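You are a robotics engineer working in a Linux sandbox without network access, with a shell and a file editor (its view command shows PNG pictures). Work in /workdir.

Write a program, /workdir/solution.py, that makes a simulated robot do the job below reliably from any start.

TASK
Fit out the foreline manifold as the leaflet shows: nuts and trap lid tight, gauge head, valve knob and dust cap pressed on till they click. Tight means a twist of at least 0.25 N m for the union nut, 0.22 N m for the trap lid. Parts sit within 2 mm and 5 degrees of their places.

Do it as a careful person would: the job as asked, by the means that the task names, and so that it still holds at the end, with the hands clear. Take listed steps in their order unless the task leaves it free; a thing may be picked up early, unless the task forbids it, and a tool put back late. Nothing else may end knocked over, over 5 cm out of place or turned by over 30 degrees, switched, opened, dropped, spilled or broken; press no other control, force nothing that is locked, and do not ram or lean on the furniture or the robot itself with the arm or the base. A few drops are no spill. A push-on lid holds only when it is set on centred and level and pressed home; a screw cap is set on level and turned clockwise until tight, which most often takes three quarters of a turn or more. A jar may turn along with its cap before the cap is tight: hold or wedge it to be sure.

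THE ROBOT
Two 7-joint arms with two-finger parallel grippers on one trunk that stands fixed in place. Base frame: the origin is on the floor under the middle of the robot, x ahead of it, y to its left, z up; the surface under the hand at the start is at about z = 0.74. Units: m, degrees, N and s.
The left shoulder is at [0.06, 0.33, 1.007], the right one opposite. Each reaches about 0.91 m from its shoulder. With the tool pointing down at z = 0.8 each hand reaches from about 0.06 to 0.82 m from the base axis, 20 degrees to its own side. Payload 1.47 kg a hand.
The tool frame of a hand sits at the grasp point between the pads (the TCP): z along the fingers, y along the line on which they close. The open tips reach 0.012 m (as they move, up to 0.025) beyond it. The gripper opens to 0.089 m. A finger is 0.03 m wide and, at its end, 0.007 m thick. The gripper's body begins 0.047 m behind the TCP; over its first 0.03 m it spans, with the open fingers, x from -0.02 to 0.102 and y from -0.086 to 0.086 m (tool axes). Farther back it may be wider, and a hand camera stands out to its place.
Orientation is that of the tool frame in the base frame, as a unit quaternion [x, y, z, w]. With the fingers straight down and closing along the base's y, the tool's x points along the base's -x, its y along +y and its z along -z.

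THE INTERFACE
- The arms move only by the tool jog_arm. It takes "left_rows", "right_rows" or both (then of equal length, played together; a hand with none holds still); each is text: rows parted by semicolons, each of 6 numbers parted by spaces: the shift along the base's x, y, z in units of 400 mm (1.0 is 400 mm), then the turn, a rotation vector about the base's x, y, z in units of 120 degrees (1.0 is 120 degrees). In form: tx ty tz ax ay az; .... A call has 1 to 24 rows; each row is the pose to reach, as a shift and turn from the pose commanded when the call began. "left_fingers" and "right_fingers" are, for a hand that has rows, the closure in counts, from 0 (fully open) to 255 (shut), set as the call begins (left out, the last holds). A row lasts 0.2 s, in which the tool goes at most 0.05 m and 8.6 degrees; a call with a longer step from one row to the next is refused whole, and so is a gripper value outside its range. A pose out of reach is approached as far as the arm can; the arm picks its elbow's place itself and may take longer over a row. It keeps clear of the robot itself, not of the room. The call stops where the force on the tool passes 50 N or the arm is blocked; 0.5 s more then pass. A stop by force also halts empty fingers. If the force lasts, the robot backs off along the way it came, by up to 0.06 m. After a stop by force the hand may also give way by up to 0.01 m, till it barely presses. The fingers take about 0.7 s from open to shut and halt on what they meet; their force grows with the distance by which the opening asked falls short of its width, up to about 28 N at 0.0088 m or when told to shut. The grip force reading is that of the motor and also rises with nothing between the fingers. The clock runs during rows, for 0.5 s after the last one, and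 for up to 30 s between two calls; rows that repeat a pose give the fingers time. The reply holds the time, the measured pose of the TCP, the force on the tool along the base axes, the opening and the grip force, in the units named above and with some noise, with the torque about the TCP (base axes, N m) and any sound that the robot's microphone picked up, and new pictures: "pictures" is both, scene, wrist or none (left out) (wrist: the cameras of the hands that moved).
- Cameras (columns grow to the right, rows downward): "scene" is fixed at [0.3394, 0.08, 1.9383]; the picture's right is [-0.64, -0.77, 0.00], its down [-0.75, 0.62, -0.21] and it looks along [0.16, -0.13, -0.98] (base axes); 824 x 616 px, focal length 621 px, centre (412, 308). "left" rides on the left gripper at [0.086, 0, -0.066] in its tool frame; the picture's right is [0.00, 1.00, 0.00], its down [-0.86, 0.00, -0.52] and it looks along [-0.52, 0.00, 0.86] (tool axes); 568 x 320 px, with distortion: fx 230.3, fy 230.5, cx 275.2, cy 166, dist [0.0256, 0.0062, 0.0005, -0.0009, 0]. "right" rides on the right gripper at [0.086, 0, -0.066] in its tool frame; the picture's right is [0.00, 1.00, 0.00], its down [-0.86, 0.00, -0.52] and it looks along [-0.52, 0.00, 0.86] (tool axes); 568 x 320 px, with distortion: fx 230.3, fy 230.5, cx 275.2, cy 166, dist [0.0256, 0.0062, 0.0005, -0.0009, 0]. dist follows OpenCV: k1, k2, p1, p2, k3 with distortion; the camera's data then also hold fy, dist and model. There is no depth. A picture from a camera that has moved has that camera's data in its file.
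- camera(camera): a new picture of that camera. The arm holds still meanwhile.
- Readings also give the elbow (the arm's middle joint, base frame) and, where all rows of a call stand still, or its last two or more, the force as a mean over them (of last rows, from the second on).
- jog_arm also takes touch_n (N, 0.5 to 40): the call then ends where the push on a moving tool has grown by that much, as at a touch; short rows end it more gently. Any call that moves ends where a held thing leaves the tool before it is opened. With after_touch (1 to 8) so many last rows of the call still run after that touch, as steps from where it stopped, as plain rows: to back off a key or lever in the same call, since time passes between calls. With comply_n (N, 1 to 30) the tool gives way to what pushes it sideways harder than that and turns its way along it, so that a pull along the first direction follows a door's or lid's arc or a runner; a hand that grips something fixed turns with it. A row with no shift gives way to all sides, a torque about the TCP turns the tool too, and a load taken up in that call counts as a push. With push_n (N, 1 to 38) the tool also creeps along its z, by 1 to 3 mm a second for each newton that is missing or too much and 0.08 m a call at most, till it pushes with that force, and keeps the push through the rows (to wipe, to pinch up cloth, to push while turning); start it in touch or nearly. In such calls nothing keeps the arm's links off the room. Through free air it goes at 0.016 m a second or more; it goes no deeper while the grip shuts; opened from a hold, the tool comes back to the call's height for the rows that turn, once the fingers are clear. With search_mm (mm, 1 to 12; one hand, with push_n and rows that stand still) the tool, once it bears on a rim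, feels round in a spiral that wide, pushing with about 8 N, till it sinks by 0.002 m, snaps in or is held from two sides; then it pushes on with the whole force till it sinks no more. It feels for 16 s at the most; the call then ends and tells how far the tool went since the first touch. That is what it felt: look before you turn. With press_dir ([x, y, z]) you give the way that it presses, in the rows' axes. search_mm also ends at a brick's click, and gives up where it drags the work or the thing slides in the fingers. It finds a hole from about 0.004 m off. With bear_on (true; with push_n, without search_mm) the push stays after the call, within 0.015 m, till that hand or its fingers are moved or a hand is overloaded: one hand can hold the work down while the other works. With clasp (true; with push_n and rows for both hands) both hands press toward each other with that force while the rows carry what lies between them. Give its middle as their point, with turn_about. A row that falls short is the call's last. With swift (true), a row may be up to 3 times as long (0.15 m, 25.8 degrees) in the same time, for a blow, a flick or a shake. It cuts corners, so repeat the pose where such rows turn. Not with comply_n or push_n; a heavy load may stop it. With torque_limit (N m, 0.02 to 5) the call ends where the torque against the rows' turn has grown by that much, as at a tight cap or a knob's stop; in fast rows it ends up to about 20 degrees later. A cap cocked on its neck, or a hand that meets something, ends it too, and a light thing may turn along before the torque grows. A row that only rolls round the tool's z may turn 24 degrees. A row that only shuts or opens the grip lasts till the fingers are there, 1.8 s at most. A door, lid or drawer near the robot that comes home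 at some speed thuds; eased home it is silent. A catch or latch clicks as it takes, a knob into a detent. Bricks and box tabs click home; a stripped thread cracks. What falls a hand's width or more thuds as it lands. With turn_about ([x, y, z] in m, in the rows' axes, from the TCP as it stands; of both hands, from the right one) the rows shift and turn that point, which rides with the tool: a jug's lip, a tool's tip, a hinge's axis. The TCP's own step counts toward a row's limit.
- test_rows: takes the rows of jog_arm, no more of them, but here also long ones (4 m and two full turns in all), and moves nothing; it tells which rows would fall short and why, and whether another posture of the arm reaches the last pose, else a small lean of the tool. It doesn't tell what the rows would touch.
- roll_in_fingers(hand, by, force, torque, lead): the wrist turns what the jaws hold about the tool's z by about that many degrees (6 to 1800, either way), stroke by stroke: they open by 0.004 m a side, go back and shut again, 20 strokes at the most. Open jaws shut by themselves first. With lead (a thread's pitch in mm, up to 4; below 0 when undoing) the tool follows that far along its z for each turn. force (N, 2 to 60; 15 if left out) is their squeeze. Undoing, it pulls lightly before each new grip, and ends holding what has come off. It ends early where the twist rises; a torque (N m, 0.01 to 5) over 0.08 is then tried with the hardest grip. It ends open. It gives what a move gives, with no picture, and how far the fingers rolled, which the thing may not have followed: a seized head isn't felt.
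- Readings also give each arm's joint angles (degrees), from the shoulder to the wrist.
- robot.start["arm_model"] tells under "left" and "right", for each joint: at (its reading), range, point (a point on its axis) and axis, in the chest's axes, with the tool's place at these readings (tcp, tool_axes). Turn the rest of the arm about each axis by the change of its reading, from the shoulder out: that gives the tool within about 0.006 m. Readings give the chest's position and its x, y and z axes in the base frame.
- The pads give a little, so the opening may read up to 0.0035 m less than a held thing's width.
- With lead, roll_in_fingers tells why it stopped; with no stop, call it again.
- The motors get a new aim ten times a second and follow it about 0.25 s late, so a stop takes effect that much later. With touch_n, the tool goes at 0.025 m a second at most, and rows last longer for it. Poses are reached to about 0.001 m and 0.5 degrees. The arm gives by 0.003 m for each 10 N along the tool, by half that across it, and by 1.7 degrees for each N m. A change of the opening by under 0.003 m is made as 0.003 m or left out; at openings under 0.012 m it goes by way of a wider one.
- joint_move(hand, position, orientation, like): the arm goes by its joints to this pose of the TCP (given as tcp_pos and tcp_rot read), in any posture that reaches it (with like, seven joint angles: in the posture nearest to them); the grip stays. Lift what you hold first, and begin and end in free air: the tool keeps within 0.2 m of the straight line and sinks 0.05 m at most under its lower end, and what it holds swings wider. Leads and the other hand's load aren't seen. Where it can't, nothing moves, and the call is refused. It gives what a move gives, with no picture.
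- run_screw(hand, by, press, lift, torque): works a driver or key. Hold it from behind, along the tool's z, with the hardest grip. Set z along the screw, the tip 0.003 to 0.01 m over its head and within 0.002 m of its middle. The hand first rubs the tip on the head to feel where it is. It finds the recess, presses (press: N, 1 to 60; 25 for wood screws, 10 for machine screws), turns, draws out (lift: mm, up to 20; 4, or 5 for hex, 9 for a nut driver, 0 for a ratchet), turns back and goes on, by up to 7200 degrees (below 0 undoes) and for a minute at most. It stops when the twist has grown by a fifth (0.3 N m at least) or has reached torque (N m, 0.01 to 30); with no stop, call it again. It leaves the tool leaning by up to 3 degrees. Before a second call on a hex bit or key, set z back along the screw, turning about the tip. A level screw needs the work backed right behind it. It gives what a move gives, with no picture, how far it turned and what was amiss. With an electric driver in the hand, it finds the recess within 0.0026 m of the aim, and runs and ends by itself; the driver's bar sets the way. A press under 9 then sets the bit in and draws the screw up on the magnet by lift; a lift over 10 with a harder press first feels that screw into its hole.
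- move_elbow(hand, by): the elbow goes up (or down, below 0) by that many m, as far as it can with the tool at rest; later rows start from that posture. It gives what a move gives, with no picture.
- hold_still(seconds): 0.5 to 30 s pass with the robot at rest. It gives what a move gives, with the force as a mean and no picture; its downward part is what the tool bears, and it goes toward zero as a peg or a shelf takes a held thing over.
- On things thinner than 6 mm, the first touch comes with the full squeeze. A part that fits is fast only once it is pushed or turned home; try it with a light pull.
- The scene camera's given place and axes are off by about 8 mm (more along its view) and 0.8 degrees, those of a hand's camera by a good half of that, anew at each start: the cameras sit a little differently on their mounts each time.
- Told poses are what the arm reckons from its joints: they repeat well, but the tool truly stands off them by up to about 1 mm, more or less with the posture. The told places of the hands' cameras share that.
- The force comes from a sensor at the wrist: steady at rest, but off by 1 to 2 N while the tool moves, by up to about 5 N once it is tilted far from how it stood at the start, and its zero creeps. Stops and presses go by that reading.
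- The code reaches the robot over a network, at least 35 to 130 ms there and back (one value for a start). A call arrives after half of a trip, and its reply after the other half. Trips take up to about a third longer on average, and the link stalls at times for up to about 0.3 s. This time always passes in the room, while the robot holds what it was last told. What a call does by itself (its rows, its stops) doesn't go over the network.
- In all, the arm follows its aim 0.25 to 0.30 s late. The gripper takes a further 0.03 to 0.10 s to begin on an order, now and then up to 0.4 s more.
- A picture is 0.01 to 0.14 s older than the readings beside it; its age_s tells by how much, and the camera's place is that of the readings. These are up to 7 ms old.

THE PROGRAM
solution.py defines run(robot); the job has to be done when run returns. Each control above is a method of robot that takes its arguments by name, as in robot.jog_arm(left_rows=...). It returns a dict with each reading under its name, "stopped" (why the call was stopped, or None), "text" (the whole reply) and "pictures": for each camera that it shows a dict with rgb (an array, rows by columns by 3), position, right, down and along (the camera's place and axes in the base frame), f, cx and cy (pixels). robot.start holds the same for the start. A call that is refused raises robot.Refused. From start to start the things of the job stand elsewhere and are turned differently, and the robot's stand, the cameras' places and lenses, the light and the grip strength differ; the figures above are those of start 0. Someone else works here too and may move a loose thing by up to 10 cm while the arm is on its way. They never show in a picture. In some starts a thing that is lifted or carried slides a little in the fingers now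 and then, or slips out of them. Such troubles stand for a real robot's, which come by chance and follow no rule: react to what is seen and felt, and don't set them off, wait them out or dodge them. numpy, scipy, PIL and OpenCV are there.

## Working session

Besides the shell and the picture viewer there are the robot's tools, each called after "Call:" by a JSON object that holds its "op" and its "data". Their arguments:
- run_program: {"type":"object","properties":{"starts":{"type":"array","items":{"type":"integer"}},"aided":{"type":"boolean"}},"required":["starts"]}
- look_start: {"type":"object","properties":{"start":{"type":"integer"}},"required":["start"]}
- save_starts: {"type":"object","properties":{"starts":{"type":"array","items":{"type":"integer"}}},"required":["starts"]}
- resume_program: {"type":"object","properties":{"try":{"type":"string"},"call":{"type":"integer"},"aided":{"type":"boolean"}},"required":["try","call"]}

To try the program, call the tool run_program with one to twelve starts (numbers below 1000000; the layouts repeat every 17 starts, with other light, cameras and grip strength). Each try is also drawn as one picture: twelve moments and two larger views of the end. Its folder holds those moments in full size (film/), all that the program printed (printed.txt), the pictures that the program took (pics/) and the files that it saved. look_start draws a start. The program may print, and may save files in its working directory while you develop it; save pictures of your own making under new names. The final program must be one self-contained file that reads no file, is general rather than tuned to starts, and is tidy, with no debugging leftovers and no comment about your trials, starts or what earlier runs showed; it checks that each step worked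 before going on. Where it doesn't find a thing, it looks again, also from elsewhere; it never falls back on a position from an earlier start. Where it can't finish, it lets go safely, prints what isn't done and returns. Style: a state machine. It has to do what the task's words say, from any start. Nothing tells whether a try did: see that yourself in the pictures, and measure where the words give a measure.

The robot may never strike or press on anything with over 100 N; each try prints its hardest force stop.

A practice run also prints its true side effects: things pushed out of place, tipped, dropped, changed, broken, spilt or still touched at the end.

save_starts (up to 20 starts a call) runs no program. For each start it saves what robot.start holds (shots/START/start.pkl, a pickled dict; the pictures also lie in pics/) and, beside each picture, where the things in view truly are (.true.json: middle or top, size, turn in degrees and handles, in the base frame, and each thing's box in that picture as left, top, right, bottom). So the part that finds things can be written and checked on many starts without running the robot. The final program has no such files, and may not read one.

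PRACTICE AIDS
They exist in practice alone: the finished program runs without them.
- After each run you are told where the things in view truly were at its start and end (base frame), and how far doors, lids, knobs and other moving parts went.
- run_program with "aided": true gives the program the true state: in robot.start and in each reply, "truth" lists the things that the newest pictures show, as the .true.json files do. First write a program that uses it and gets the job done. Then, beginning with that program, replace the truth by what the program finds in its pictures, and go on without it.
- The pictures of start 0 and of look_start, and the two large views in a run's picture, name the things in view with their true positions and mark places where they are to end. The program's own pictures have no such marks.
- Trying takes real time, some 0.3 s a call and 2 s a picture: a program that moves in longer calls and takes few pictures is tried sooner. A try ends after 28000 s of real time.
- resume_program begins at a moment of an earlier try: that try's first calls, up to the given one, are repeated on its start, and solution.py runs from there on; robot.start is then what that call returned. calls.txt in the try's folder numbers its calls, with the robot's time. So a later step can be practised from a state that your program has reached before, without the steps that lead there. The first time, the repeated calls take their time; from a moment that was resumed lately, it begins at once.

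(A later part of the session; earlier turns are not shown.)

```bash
        raise Trouble(f"the {self.task.kind} is not as it was seen")

    # ------------------------------------------------------------ states: taking and carrying

    def take(self):
        """Feels the bench beside the part, grips it at a known height and measures how it is held."""
        grip, arm, hold = self.grip, self.arm, HOLDS[self.task.kind]
        if abs(arm.opening - grip.opening) > 3 * MM:
            arm.set_fingers(grip.opening)
        drop, level = tip_drop(arm.opening, grip.pose.tilt), BENCH
        arm.go(grip.above)
        self.spurned.append((arm, grip.pose))
        if arm.feel_down(grip.pose.at_height(BENCH + drop)):
            level = arm.position[2] - drop
            if level > BENCH + 2.2 * MM:
                raise Trouble(f"a finger met something over the {self.task.kind}")
        dev("LEVEL", round(level, 4), arm.read("wrist_force"), (arm.position - grip.pose.position).round(4))  #dev
        arm.go(grip.pose.shifted(UP * (level - BENCH)), 0.015)
        arm.set_fingers(0.0)
        if abs(arm.opening - hold.width) > 2.5 * MM:
            arm.set_fingers(grip.opening)
            raise Trouble(f"the fingers shut to {arm.opening:.4f} m on the {self.task.kind}")
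        across, sideways = (np.append(heading(grip.pose.yaw + turn), 0) for turn in (0, 90))
        base = np.append(grip.body.base[:2], level)
        base -= sideways * ((base - arm.position) @ sideways)
        freedoms = np.array([[*across * 2 * MM, 0, 0, 0], [*sideways * 0.5 * MM, 0, 0, 0]])
        body, quality = fit_edges(arm.look(), Body(self.task.kind, base), freedoms, 2 * MM)
        dev("HELD", self.task.kind, "w %.4f" % arm.opening, "x %.2f y %.2f" % ((body.base - base) @ across * 1e3, (body.base - base) @ sideways * 1e3), round(quality, 2))  #dev
        self.seen_load = Body(body.kind, (body.base - arm.position) @ arm.axes, body.axis @ arm.axes)
        arm.take_up(Body(body.kind, base + across * ((body.base - base) @ across) * (quality > 0.25)))
        self.loose = [s for s in self.loose if s.body is not grip.body]
        self.spurned.pop()
        self.lookouts = None
        return self.set_down if self.relay else self.carry

    def slid(self, view):
        """Whether the part sits otherwise in the fingers than when it was taken."""
        arm, load = self.arm, self.seen_load
        x, y, z = arm.axes.T
        before = Body(load.kind, arm.position + arm.axes @ load.base, arm.axes @ load.axis)
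        freedoms = np.array([[*x * 2 * MM, 0, 0, 0], [*z * MM, 0, 0, 0], [*y * 0.3 * MM, 0, 0, 0],
                             [0, 0, 0, *y * 0.04]])
        body, quality = fit_edges(view, before, freedoms, 3 * MM)
        shift = np.linalg.norm(view.project(body.middle) - view.project(before.middle)) * view.pixel_size(body.middle)
        lean = np.degrees(np.linalg.norm(np.cross(body.axis, before.axis)))
        dev("SLID", ((body.middle - before.middle) @ arm.axes * 1e3).round(2), "shift %.2f lean %.1f q %.2f" % (shift * 1e3, lean, quality))  #dev
        return shift > 0.6 * MM or lean > 3.5

    def over_port(self, height, offset=(0.0, 0.0), yaw=None):
        """The pose that holds the part's bottom at this height over its port's rim."""
        arm = self.arm
        pose = Pose(arm.rims[self.task.port] + [*offset, height], arm.pose.yaw if yaw is None else yaw)
        return pose.shifted(-pose.axes @ arm.load.base)

    def carry(self):
        arm, rim = self.arm, self.arm.rims[self.task.port]
        clear = self.stack_top(self.task.port) - rim[2] + 0.016
        travel(arm, self.over_port(clear, yaw=self.port_yaw(rim)), self.terrain())
        if self.slid(arm.look()):
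            raise Trouble(f"the {self.task.kind} has slid in the fingers")
        return self.seat

    def free_spot(self):
        """A grip for setting the held part down where a hand that serves its port can take it upright."""
        arm, kind, area = self.arm, self.arm.load.kind, self.work_area()
        terrain, tilt = self.terrain(finished=True), self.grip.pose.tilt
        spots = disc_grid(self.manifold.origin, 0.5, 0.015)
        spots = spots[(spots[:, :2] @ area[:, :2].T + area[:, 2]).max(1) < -0.025]
        room = np.array([terrain.clearance(spot[None] + UP * 5 * MM) if False else 0 for spot in spots])
        local = (spots - self.manifold.origin) @ level_axes(self.manifold.angle)
        room = np.hypot(np.maximum(np.abs(local[:, 0]) - 0.05, 0), np.maximum(np.abs(local[:, 1]) - 0.22, 0))
        for sighting in self.loose:
            room = np.minimum(room, np.linalg.norm((spots - sighting.body.middle)[:, :2], axis=1) - sighting.body.spread)
        costs = (0.5 / np.minimum(room, 0.085).clip(1e-3) + 6 * np.linalg.norm(spots - arm.position, axis=1)
                 + 20 * (local[:, 0] > 0.02))
        takers = [other for other in self.arms if self.task.port in other.rims]
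        for least in (9 * MM, 3 * MM):
            for spot in spots[np.argsort(costs)][:(room > SHAPES[kind].radius + 0.012).sum()]:
                body = Body(kind, spot)
                flat = Pose(spot + UP * 0.1, 0.0)
                if not any(0.2 < other.stretch(flat) < other.STRETCH - 0.02 for other in takers):
                    continue
                giving = [grip for grip in grips(arm, body, self.terrain(), [tilt]) if grip.clearance > least]
                if giving and any(grip.clearance > least for other in takers
                                  for grip in grips(other, body, terrain, [0])):
                    return giving[0]
        raise Trouble(f"there is no room to set the {kind} down")

    def set_down(self):
        """Sets the held part on the bench, to be taken afresh."""
        arm = self.arm
        for _ in range(4):
            grip = self.free_spot()
            pose = Pose(grip.body.base, grip.pose.yaw, grip.pose.tilt)
            pose = pose.shifted(-pose.axes @ arm.load.base)
            travel(arm, pose.shifted(UP * 0.062), self.terrain())
            self.survey(arm.look(), grip.body.base, 0.11, [arm.held])
            if self.terrain().clearance(pose.carry(skin_of(grip.opening, arm.load))) > 2 * MM:
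                break
        touched = arm.feel_down(pose, 4 * MM)
        dev("DOWN", touched, arm.held.base.round(4))  #dev
        if not touched or arm.held.base[2] > BENCH + 0.012:
            arm.go(pose.shifted(UP * 0.062))
            raise Trouble("the bench is not free there")
        body = Body(arm.load.kind, np.append(arm.held.base[:2], BENCH))
        arm.let_go(grip.opening)
        self.loose.append(Sighting(body, 1.0, 0.7, 1.0, MM))
        arm.go(pose.shifted(UP * 0.062), 0.02)
        return self.choose

    # ------------------------------------------------------------ states: fitting a part

    def depth(self):
        return float(self.arm.held.base[2] - self.arm.rims[self.task.port][2])

    def lower(self, offset):
        """Lowers the part, aiming afresh on the way, until it rests; returns the height of its bottom."""
        arm, way = self.arm, FITS[self.task.kind]
        above = way.entry + 2.5 * MM
        marks = np.linspace(self.depth(), above, int(abs(self.depth() - above) / 0.02) + 3)[1:]
        for height in marks:
            if arm.slide(self.over_port(height, offset), 4 * MM, touch_n=4):
                return self.depth()
        if way.entry - way.seat > 8 * MM:
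            if (arm.slide(self.over_port(way.entry - 3 * MM, offset), MM, touch_n=3)
                    or arm.slide(self.over_port(way.seat + 2 * MM, offset), 2.5 * MM, touch_n=4)):
                return self.depth()
        arm.slide(self.over_port(way.seat - 4 * MM, offset), MM, touch_n=3.5)
        return self.depth()

    def seat(self):
        """Sets the part on; where it meets the rim instead, tries a little to the side."""
        arm, task, way = self.arm, self.task, FITS[self.task.kind]
        arm.sounds.clear()
        rings = [np.zeros((1, 3)), circle(0.8 * MM, 4), circle(1.5 * MM, 6)]
        for offset in np.concatenate(rings)[:, :2]:
            calm = arm.read("wrist_force")
            depth = self.lower(offset)
            dev("SEAT", task.kind, (offset * 1e3).round(1), "depth %.1f" % (depth * 1e3), (arm.read("wrist_force") - calm).round(1), ((arm.held.base - arm.rims[task.port])[:2] * 1e3).round(2))  #dev
            if depth < way.seat + max(1.5 * MM, 0.4 * (way.entry - way.seat)):
                break
            arm.go(self.over_port(max(depth, way.entry) + 3 * MM, offset), 5 * MM)
        else:
            raise Trouble(f"the {task} does not go on")
        task.body = Body(task.kind, arm.held.base)
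        arm.let_go(HOLDS[task.kind].width + 0.011)
        return self.screw if way.torque else self.press if way.clicks else self.check

    def twist_felt(self, zero):
        return float(self.arm.read("wrist_torque")[2] - zero)

    def screw(self):
        """Turns the nut or lid down stroke by stroke, and then by small steps to well over its torque."""
        arm, task, way, hold = self.arm, self.task, FITS[self.task.kind], HOLDS[self.task.kind]
        rim, turned = arm.rims[task.port], 0.0
        while turned < 2200:
            arm.set_fingers(hold.width + 0.011)
            arm.roll(150 - arm.wrist_angle)
            height = max(way.seat - turned / 360 * PITCH, way.home) + hold.low + tip_reach(hold.width)
            arm.go(Pose(rim + UP * height, arm.pose.yaw))
            zero = self.twist_felt(0.0)
            arm.set_fingers(0.0)
            if abs(arm.opening - hold.width) > 2.5 * MM:
                raise Trouble(f"the {task} is not square in the fingers")
            start = arm.wrist_angle
            while arm.wrist_angle > -140:
                angle = min(arm.wrist_angle + 150, 160)
                stopped = arm.roll(-angle, 10.0, angle / 360 * PITCH, torque_limit=0.15)
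                dev("TURN", round(turned + start - arm.wrist_angle), arm.read("wrist_torque"), arm.read("wrist_force"), bool(stopped))  #dev
                if stopped and self.tighten(zero):
                    dev("TIGHT", round(turned + start - arm.wrist_angle))  #dev
                    arm.set_fingers(hold.width + 0.011)
                    task.body = Body(task.kind, rim + UP * way.home)
                    return self.check
            turned += start - arm.wrist_angle
        raise Trouble(f"the {task} does not come tight")

    def tighten(self, zero):
        arm, torque, twists = self.arm, FITS[self.task.kind].torque, []
        while len(twists) < 12 and arm.wrist_angle > -168:
            arm.roll(-2.0, 1.1)
            twists.append(self.twist_felt(zero))
            dev("NUDGE", round(arm.wrist_angle, 1), round(twists[-1], 2), arm.read("wrist_force"))  #dev
            if twists[-1] > 1.45 * torque:
                return True
            if len(twists) >= 5 and max(twists[-3:]) < 0.08:
                break
        return len(twists) >= 4 and min(twists[-4:]) > 1.15 * torque

    def press(self):
        """Presses the part home with the shut finger tips, harder and harder until it clicks."""
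        arm, task, way = self.arm, self.task, FITS[self.task.kind]
        top = task.body.base + UP * task.body.shape.height
        touch = Pose(top + UP * tip_reach(0.0), arm.pose.yaw)
        arm.go(touch.shifted(UP * 0.008), 0.015)
        arm.set_fingers(0.0)
        calm = arm.read("wrist_force")
        if not arm.feel_down(touch):
            raise Trouble(f"the {task} is not under the fingers")
        for _ in range(16):
            force = arm.read("wrist_force") - calm
            depth = arm.position[2] - tip_reach(0.0) - task.body.shape.height - arm.rims[task.port][2]
            dev("PRESS", task.kind, force.round(1), "depth %.1f" % (depth * 1e3), (arm.position - touch.position)[:2].round(4), arm.sounds)  #dev
            if force[2] > 41 or (arm.sounds and force[2] > 15):
                break
            aside = (force[:2] * 0.12 * MM).clip(-MM, MM)
            arm.send([(np.append(aside, -1.5 * MM), arm.step_to(touch)[1])])
        arm.go(touch.shifted(UP * 0.012), 0.01)
        if not arm.sounds and depth > (way.home + way.seat) / 2:
            raise Trouble(f"the {task} does not click")
        task.body = Body(task.kind, np.append(task.body.base[:2], arm.rims[task.port][2] + way.home))
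        return self.check

    def check(self):
        """Looks at the part on its port."""
        arm, task = self.arm, self.task
        rim = arm.rims[task.port]
        pose = Pose(np.append(rim[:2], self.stack_top(task.port) + 0.04), arm.pose.yaw)
        arm.go(pose, 0.02)
        arm.set_fingers(0.07)
        expected = Body(task.kind, rim + UP * FITS[task.kind].home)
        others = [b for b in self.built() if b is not task.body and b.base[2] + b.shape.height > expected.base[2]]
        freedoms = np.concatenate([LEVEL * MM, [[0, 0, 0.5 * MM, 0, 0, 0]], np.roll(LEVEL, 3, 1) * 0.04])
        body, quality = fit_edges(arm.look(), expected, freedoms, 2 * MM, others)
        dev("CHECK", task.kind, ((body.middle - expected.middle) * 1e3).round(2), "lean %.1f q %.2f" % (body.lean, quality))  #dev
        task.done = True
        print(f"done: {task}")
        return self.choose

    # ------------------------------------------------------------ setbacks and the end

    def after(self, trouble):
        """Counts a setback and picks the state that makes it good."""
        counted = self.task or self.tasks[0]
        counted.setbacks += 1
        if counted.setbacks > SETBACKS:
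            return None
        if self.task is None:
            return self.calibrate if self.manifold else self.find_work
        if isinstance(trouble, Dropped):
            self.lost_at, self.arm.load = self.arm.held.base, None
        return self.recover

    def recover(self):
        if self.arm.load:
            return self.set_down
        if self.task.body and not self.task.done:
            return None
        return self.choose

    def finish(self):
        for arm in self.arms:
            try:
                if self.manifold:
                    arm.let_go(min(arm.opening + 0.012, 0.088))
                    self.park(arm)
            except (Trouble, self.robot.Refused) as trouble:
                print(f"the {arm.side} hand stays where it is: {trouble}")
        for task in self.open_tasks:
            print(f"not done: {task}")
        if not self.open_tasks:
            print("the manifold is fitted out")


def run(robot):
    Job(robot).run()
E
python - <<'E'
s=open('src/g_job.py').read()
s=s.replace("        room = np.array([terrain.clearance(spot[None] + UP * 5 * MM) if False else 0 for spot in spots])\n","")
open('src/g_job.py','w').write(s)
E
cat > devtail.py <<'E'


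import builtins, pickle, time, traceback
_log = []; _state = {"t": 0.0, "n": 0}
np.set_printoptions(precision=4, suppress=True, linewidth=250, legacy="1.25")
def dev(*a):
    with open("log.txt", "a") as f: builtins.print("%4d %6.1f" % (_state["n"], _state["t"]), *a, file=f)
def print(*a):
    dev("PRINT", *a)
    if not str(a[0]).startswith("done"): _log.append(str(a[0])[:70])
class Proxy:
    def __init__(s, r): s.r = r; s.start = r.start; s.Refused = r.Refused
    def __getattr__(s, name):
        def call(**k):
            q = getattr(s.r, name)(**k); _state["n"] += 1; _state["t"] = q.get("t", _state["t"])
            h = "left" if "left_rows" in k else "right" if "right_rows" in k else None
            extra = [l for l in q["text"].split("\n") if not l.startswith(("left_", "right_", "chest", "t:", "left joints", "right joints", "truth", "taken"))]
            with open("calls.log", "a") as f:
                builtins.print(_state["n"], _state["t"], name, {a: (b.count(";") + 1 if a.endswith("rows") else b) for a, b in k.items()},
                    *([q[h + "_" + n] for n in ("tcp_pos", "tcp_rot", "wrist_force", "wrist_torque", "grip_width", "joint angles", "elbow")] if h else []), extra or "", file=f)
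            if q.get("truth"):
                with open("truth.log", "a") as f: builtins.print(_state["n"], [(t["name"], t["centre"], t.get("tilt")) for t in (q["truth"]["things"] if isinstance(q["truth"], dict) else q["truth"])], file=f)
            if any("heard" in l or "out of reach" in l for l in extra): dev("TEXT", extra)
            return q
        return call
def run(robot):
    job = Job(Proxy(robot)); t0 = time.time()
    try: job.run()
    except Exception: dev(traceback.format_exc()); _log.append(traceback.format_exc()[-300:])
    dev("REAL", time.time() - t0)
    builtins.print("done %d; " % sum(t.done for t in job.tasks), " | ".join([l for l in _log if not l.startswith("not done")][-5:]))
E
cat > build.py <<'E'
import glob,os,sys
d=os.path.dirname(os.path.abspath(__file__))
s=''.join(open(f).read() for f in sorted(glob.glob(d+'/src/*.py')))
if len(sys.argv)>1: s+=open(d+'/devtail.py').read()
else: s=''.join(l for l in s.splitlines(True) if not l.rstrip().endswith('#dev'))
compile(s,'solution.py','exec'); open(d+'/../solution.py','w').write(s); print(s.count('\n'),'lines')
E
sed -i 's/^_d=os.path.dirname/dev=lambda *a:None\n_d=os.path.dirname/' lib.py
python build.py dev; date
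```

```text
1744 lines
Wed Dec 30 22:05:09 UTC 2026
```

Call:
{"op": "run_program", "data": {"starts": [8,2,0], "aided": true}}

```text
start 8: the program ran to its end; ended at 927 s after 729 calls; force stops 0; side effects: none; picture: runs/011_start8/film.png
truly, at the start (base frame, m): small centring ring middle [0.438, 0.141, 0.745], turned 44.0 degrees; gauge tube middle [0.363, -0.396, 0.766], turned -72.0 degrees; small centring ring middle [0.248, -0.272, 0.745], turned 56.0 degrees; valve housing middle [0.346, -0.205, 0.763], turned -107.0 degrees; small centring ring middle [0.516, 0.062, 0.745], turned 57.0 degrees; blanking stopper middle [0.513, -0.146, 0.756], turned -42.0 degrees; small centring ring middle [0.239, -0.447, 0.745], turned 164.0 degrees; hose nozzle middle [0.52, -0.349, 0.765], turned -119.0 degrees; drying cartridge middle [0.321, 0.121, 0.763], turned 31.0 degrees; large centring ring middle [0.245, 0.166, 0.745], turned 83.0 degrees; union nut middle [0.557, 0.169, 0.752], turned -108.0 degrees; union nut middle [0.286, 0.032, 0.752], turned -47.0 degrees; union nut middle [0.36, 0.274, 0.752], turned 123.0 degrees; union nut middle [0.508, -0.033, 0.752], turned -94.0 degrees; gauge head middle [0.303, -0.059, 0.758], turned -13.0 degrees; valve knob middle [0.338, -0.296, 0.748], turned 27.0 degrees
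truly, at the end (base frame, m): small centring ring middle [0.438, 0.141, 0.745], turned 44.0 degrees; gauge tube middle [0.363, -0.396, 0.766], turned -72.0 degrees; small centring ring middle [0.248, -0.272, 0.745], turned 56.0 degrees; valve housing middle [0.346, -0.205, 0.763], turned -107.0 degrees; small centring ring middle [0.516, 0.062, 0.745], turned 57.0 degrees; small centring ring middle [0.239, -0.447, 0.745], turned 164.0 degrees; hose nozzle middle [0.52, -0.349, 0.765], turned -119.0 degrees; drying cartridge middle [0.425, 0.036, 0.826], turned -54.0 degrees; large centring ring middle [0.245, 0.166, 0.745], turned 83.0 degrees; union nut middle [0.557, 0.169, 0.752], turned -108.0 degrees; union nut middle [0.286, 0.032, 0.752], turned -47.0 degrees; union nut middle [0.36, 0.274, 0.752], turned 123.0 degrees; union nut middle [0.508, -0.033, 0.752], turned -94.0 degrees; gauge head middle [0.303, -0.059, 0.758], turned -13.0 degrees; valve knob middle [0.338, -0.296, 0.748], turned 27.0 degrees; dust cap middle [0.233, -0.16, 0.752], turned -13.0 degrees
done 0;  setback: the drying cartridge has slid in the fingers | setback: the drying cartridge on the trap port does not go on | setback: the drying cartridge on the trap port does not go on | setback: the drying cartridge on the trap port does not go on | setback: the drying cartridge on the trap port does not go on

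start 2: the program ran to its end; ended at 705 s after 596 calls; force stops 0; side effects: none; picture: runs/011_start2/film.png
truly, at the start (base frame, m): small centring ring middle [0.428, 0.233, 0.745], turned 134.0 degrees; gauge tube middle [0.409, -0.179, 0.766], turned -93.0 degrees; small centring ring middle [0.339, 0.488, 0.745], turned -99.0 degrees; valve housing middle [0.338, -0.27, 0.763], turned 98.0 degrees; small centring ring middle [0.644, -0.078, 0.745], turned 103.0 degrees; blanking stopper middle [0.458, -0.308, 0.756], turned 121.0 degrees; small centring ring middle [0.625, 0.229, 0.745], turned 0.0 degrees; hose nozzle middle [0.607, 0.075, 0.765], turned 36.0 degrees; drying cartridge middle [0.584, 0.361, 0.763], turned -50.0 degrees; large centring ring middle [0.414, 0.422, 0.745], turned 93.0 degrees; union nut middle [0.354, 0.332, 0.752], turned 114.0 degrees; union nut middle [0.516, 0.497, 0.752], turned -163.0 degrees; union nut middle [0.287, 0.149, 0.752], turned -170.0 degrees; union nut middle [0.405, 0.131, 0.752], turned -148.0 degrees; gauge head middle [0.4, -0.015, 0.758], turned 77.0 degrees; valve knob middle [0.342, -0.205, 0.748], turned -103.0 degrees
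truly, at the end (base frame, m): small centring ring middle [0.428, 0.233, 0.745], turned 134.0 degrees; gauge tube middle [0.409, -0.179, 0.766], turned -93.0 degrees; small centring ring middle [0.339, 0.488, 0.745], turned -99.0 degrees; valve housing middle [0.338, -0.27, 0.763], turned 98.0 degrees; small centring ring middle [0.644, -0.078, 0.745], turned 103.0 degrees; blanking stopper middle [0.458, -0.308, 0.756], turned 121.0 degrees; small centring ring middle [0.625, 0.229, 0.745], turned 0.0 degrees; hose nozzle middle [0.607, 0.075, 0.765], turned 36.0 degrees; drying cartridge middle [0.524, 0.237, 0.823], turned -78.0 degrees; large centring ring middle [0.414, 0.422, 0.745], turned 93.0 degrees; union nut middle [0.354, 0.332, 0.752], turned 114.0 degrees; union nut middle [0.516, 0.497, 0.752], turned -163.0 degrees; union nut middle [0.287, 0.149, 0.752], turned -170.0 degrees; union nut middle [0.405, 0.131, 0.752], turned -148.0 degrees; gauge head middle [0.4, -0.015, 0.758], turned 77.0 degrees; valve knob middle [0.342, -0.205, 0.748], turned -103.0 degrees
done 0;  setback: the drying cartridge has slid in the fingers | setback: the drying cartridge on the trap port does not go on | setback: the drying cartridge has slid in the fingers | setback: the drying cartridge has slid in the fingers | setback: the drying cartridge on the trap port does not go on

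start 0: the program ran to its end; ended at 77 s after 50 calls; force stops 0; side effects: none; picture: runs/011_start0/film.png
truly, at the start (base frame, m): small centring ring middle [0.511, 0.255, 0.745], turned -144.0 degrees; gauge tube middle [0.76, -0.162, 0.766], turned -23.0 degrees; small centring ring middle [0.766, -0.029, 0.745], turned 54.0 degrees; valve housing middle [0.574, -0.007, 0.763], turned -149.0 degrees; small centring ring middle [0.49, -0.319, 0.745], turned 146.0 degrees; blanking stopper middle [0.873, -0.435, 0.756], turned 163.0 degrees; small centring ring middle [0.812, 0.136, 0.745], turned 20.0 degrees; hose nozzle middle [0.786, -0.273, 0.765], turned 32.0 degrees; drying cartridge middle [0.756, 0.213, 0.763], turned 0.0 degrees; large centring ring middle [0.67, 0.24, 0.745], turned 176.0 degrees; union nut middle [0.681, 0.109, 0.752], turned -176.0 degrees; union nut middle [0.506, 0.125, 0.752], turned -63.0 degrees; union nut middle [0.501, -0.065, 0.752], turned -96.0 degrees; union nut middle [0.6, 0.121, 0.752], turned 167.0 degrees; gauge head middle [0.51, -0.249, 0.758], turned 42.0 degrees; valve knob middle [0.696, -0.409, 0.748], turned 164.0 degrees
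truly, at the end (base frame, m): small centring ring middle [0.511, 0.255, 0.745], turned -144.0 degrees; gauge tube middle [0.76, -0.162, 0.766], turned -23.0 degrees; small centring ring middle [0.766, -0.029, 0.745], turned 54.0 degrees; valve housing middle [0.574, -0.007, 0.763], turned -149.0 degrees; small centring ring middle [0.49, -0.319, 0.745], turned 146.0 degrees; blanking stopper middle [0.873, -0.435, 0.756], turned 163.0 degrees; small centring ring middle [0.812, 0.136, 0.745], turned 20.0 degrees; hose nozzle middle [0.786, -0.273, 0.765], turned 32.0 degrees; drying cartridge middle [0.756, 0.213, 0.763], turned 0.0 degrees; large centring ring middle [0.67, 0.24, 0.745], turned 176.0 degrees; union nut middle [0.681, 0.109, 0.752], turned -176.0 degrees; union nut middle [0.506, 0.125, 0.752], turned -63.0 degrees; union nut middle [0.501, -0.065, 0.752], turned -96.0 degrees; union nut middle [0.6, 0.121, 0.752], turned 167.0 degrees; gauge head middle [0.51, -0.249, 0.758], turned 42.0 degrees; valve knob middle [0.696, -0.409, 0.748], turned 164.0 degrees
done 0;  no hand reaches the gauge port
```

```bash
cd /workdir; ls; ls runs | tail -20; wc -l dev/src/*
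```

```text
dev
pics
runs
shots
solution.py
start0
002_start8
003_start8
004_start8
005_start8
006_start8
007_start8
010_start1
010_start14
010_start17
010_start3
011_start0
011_start2
011_start8
   45 dev/src/a_head.py
  268 dev/src/b_shapes.py
  148 dev/src/c_view.py
  262 dev/src/d_find.py
  190 dev/src/e_arm.py
  181 dev/src/f_plan.py
  619 dev/src/g_job.py
 1713 total
```

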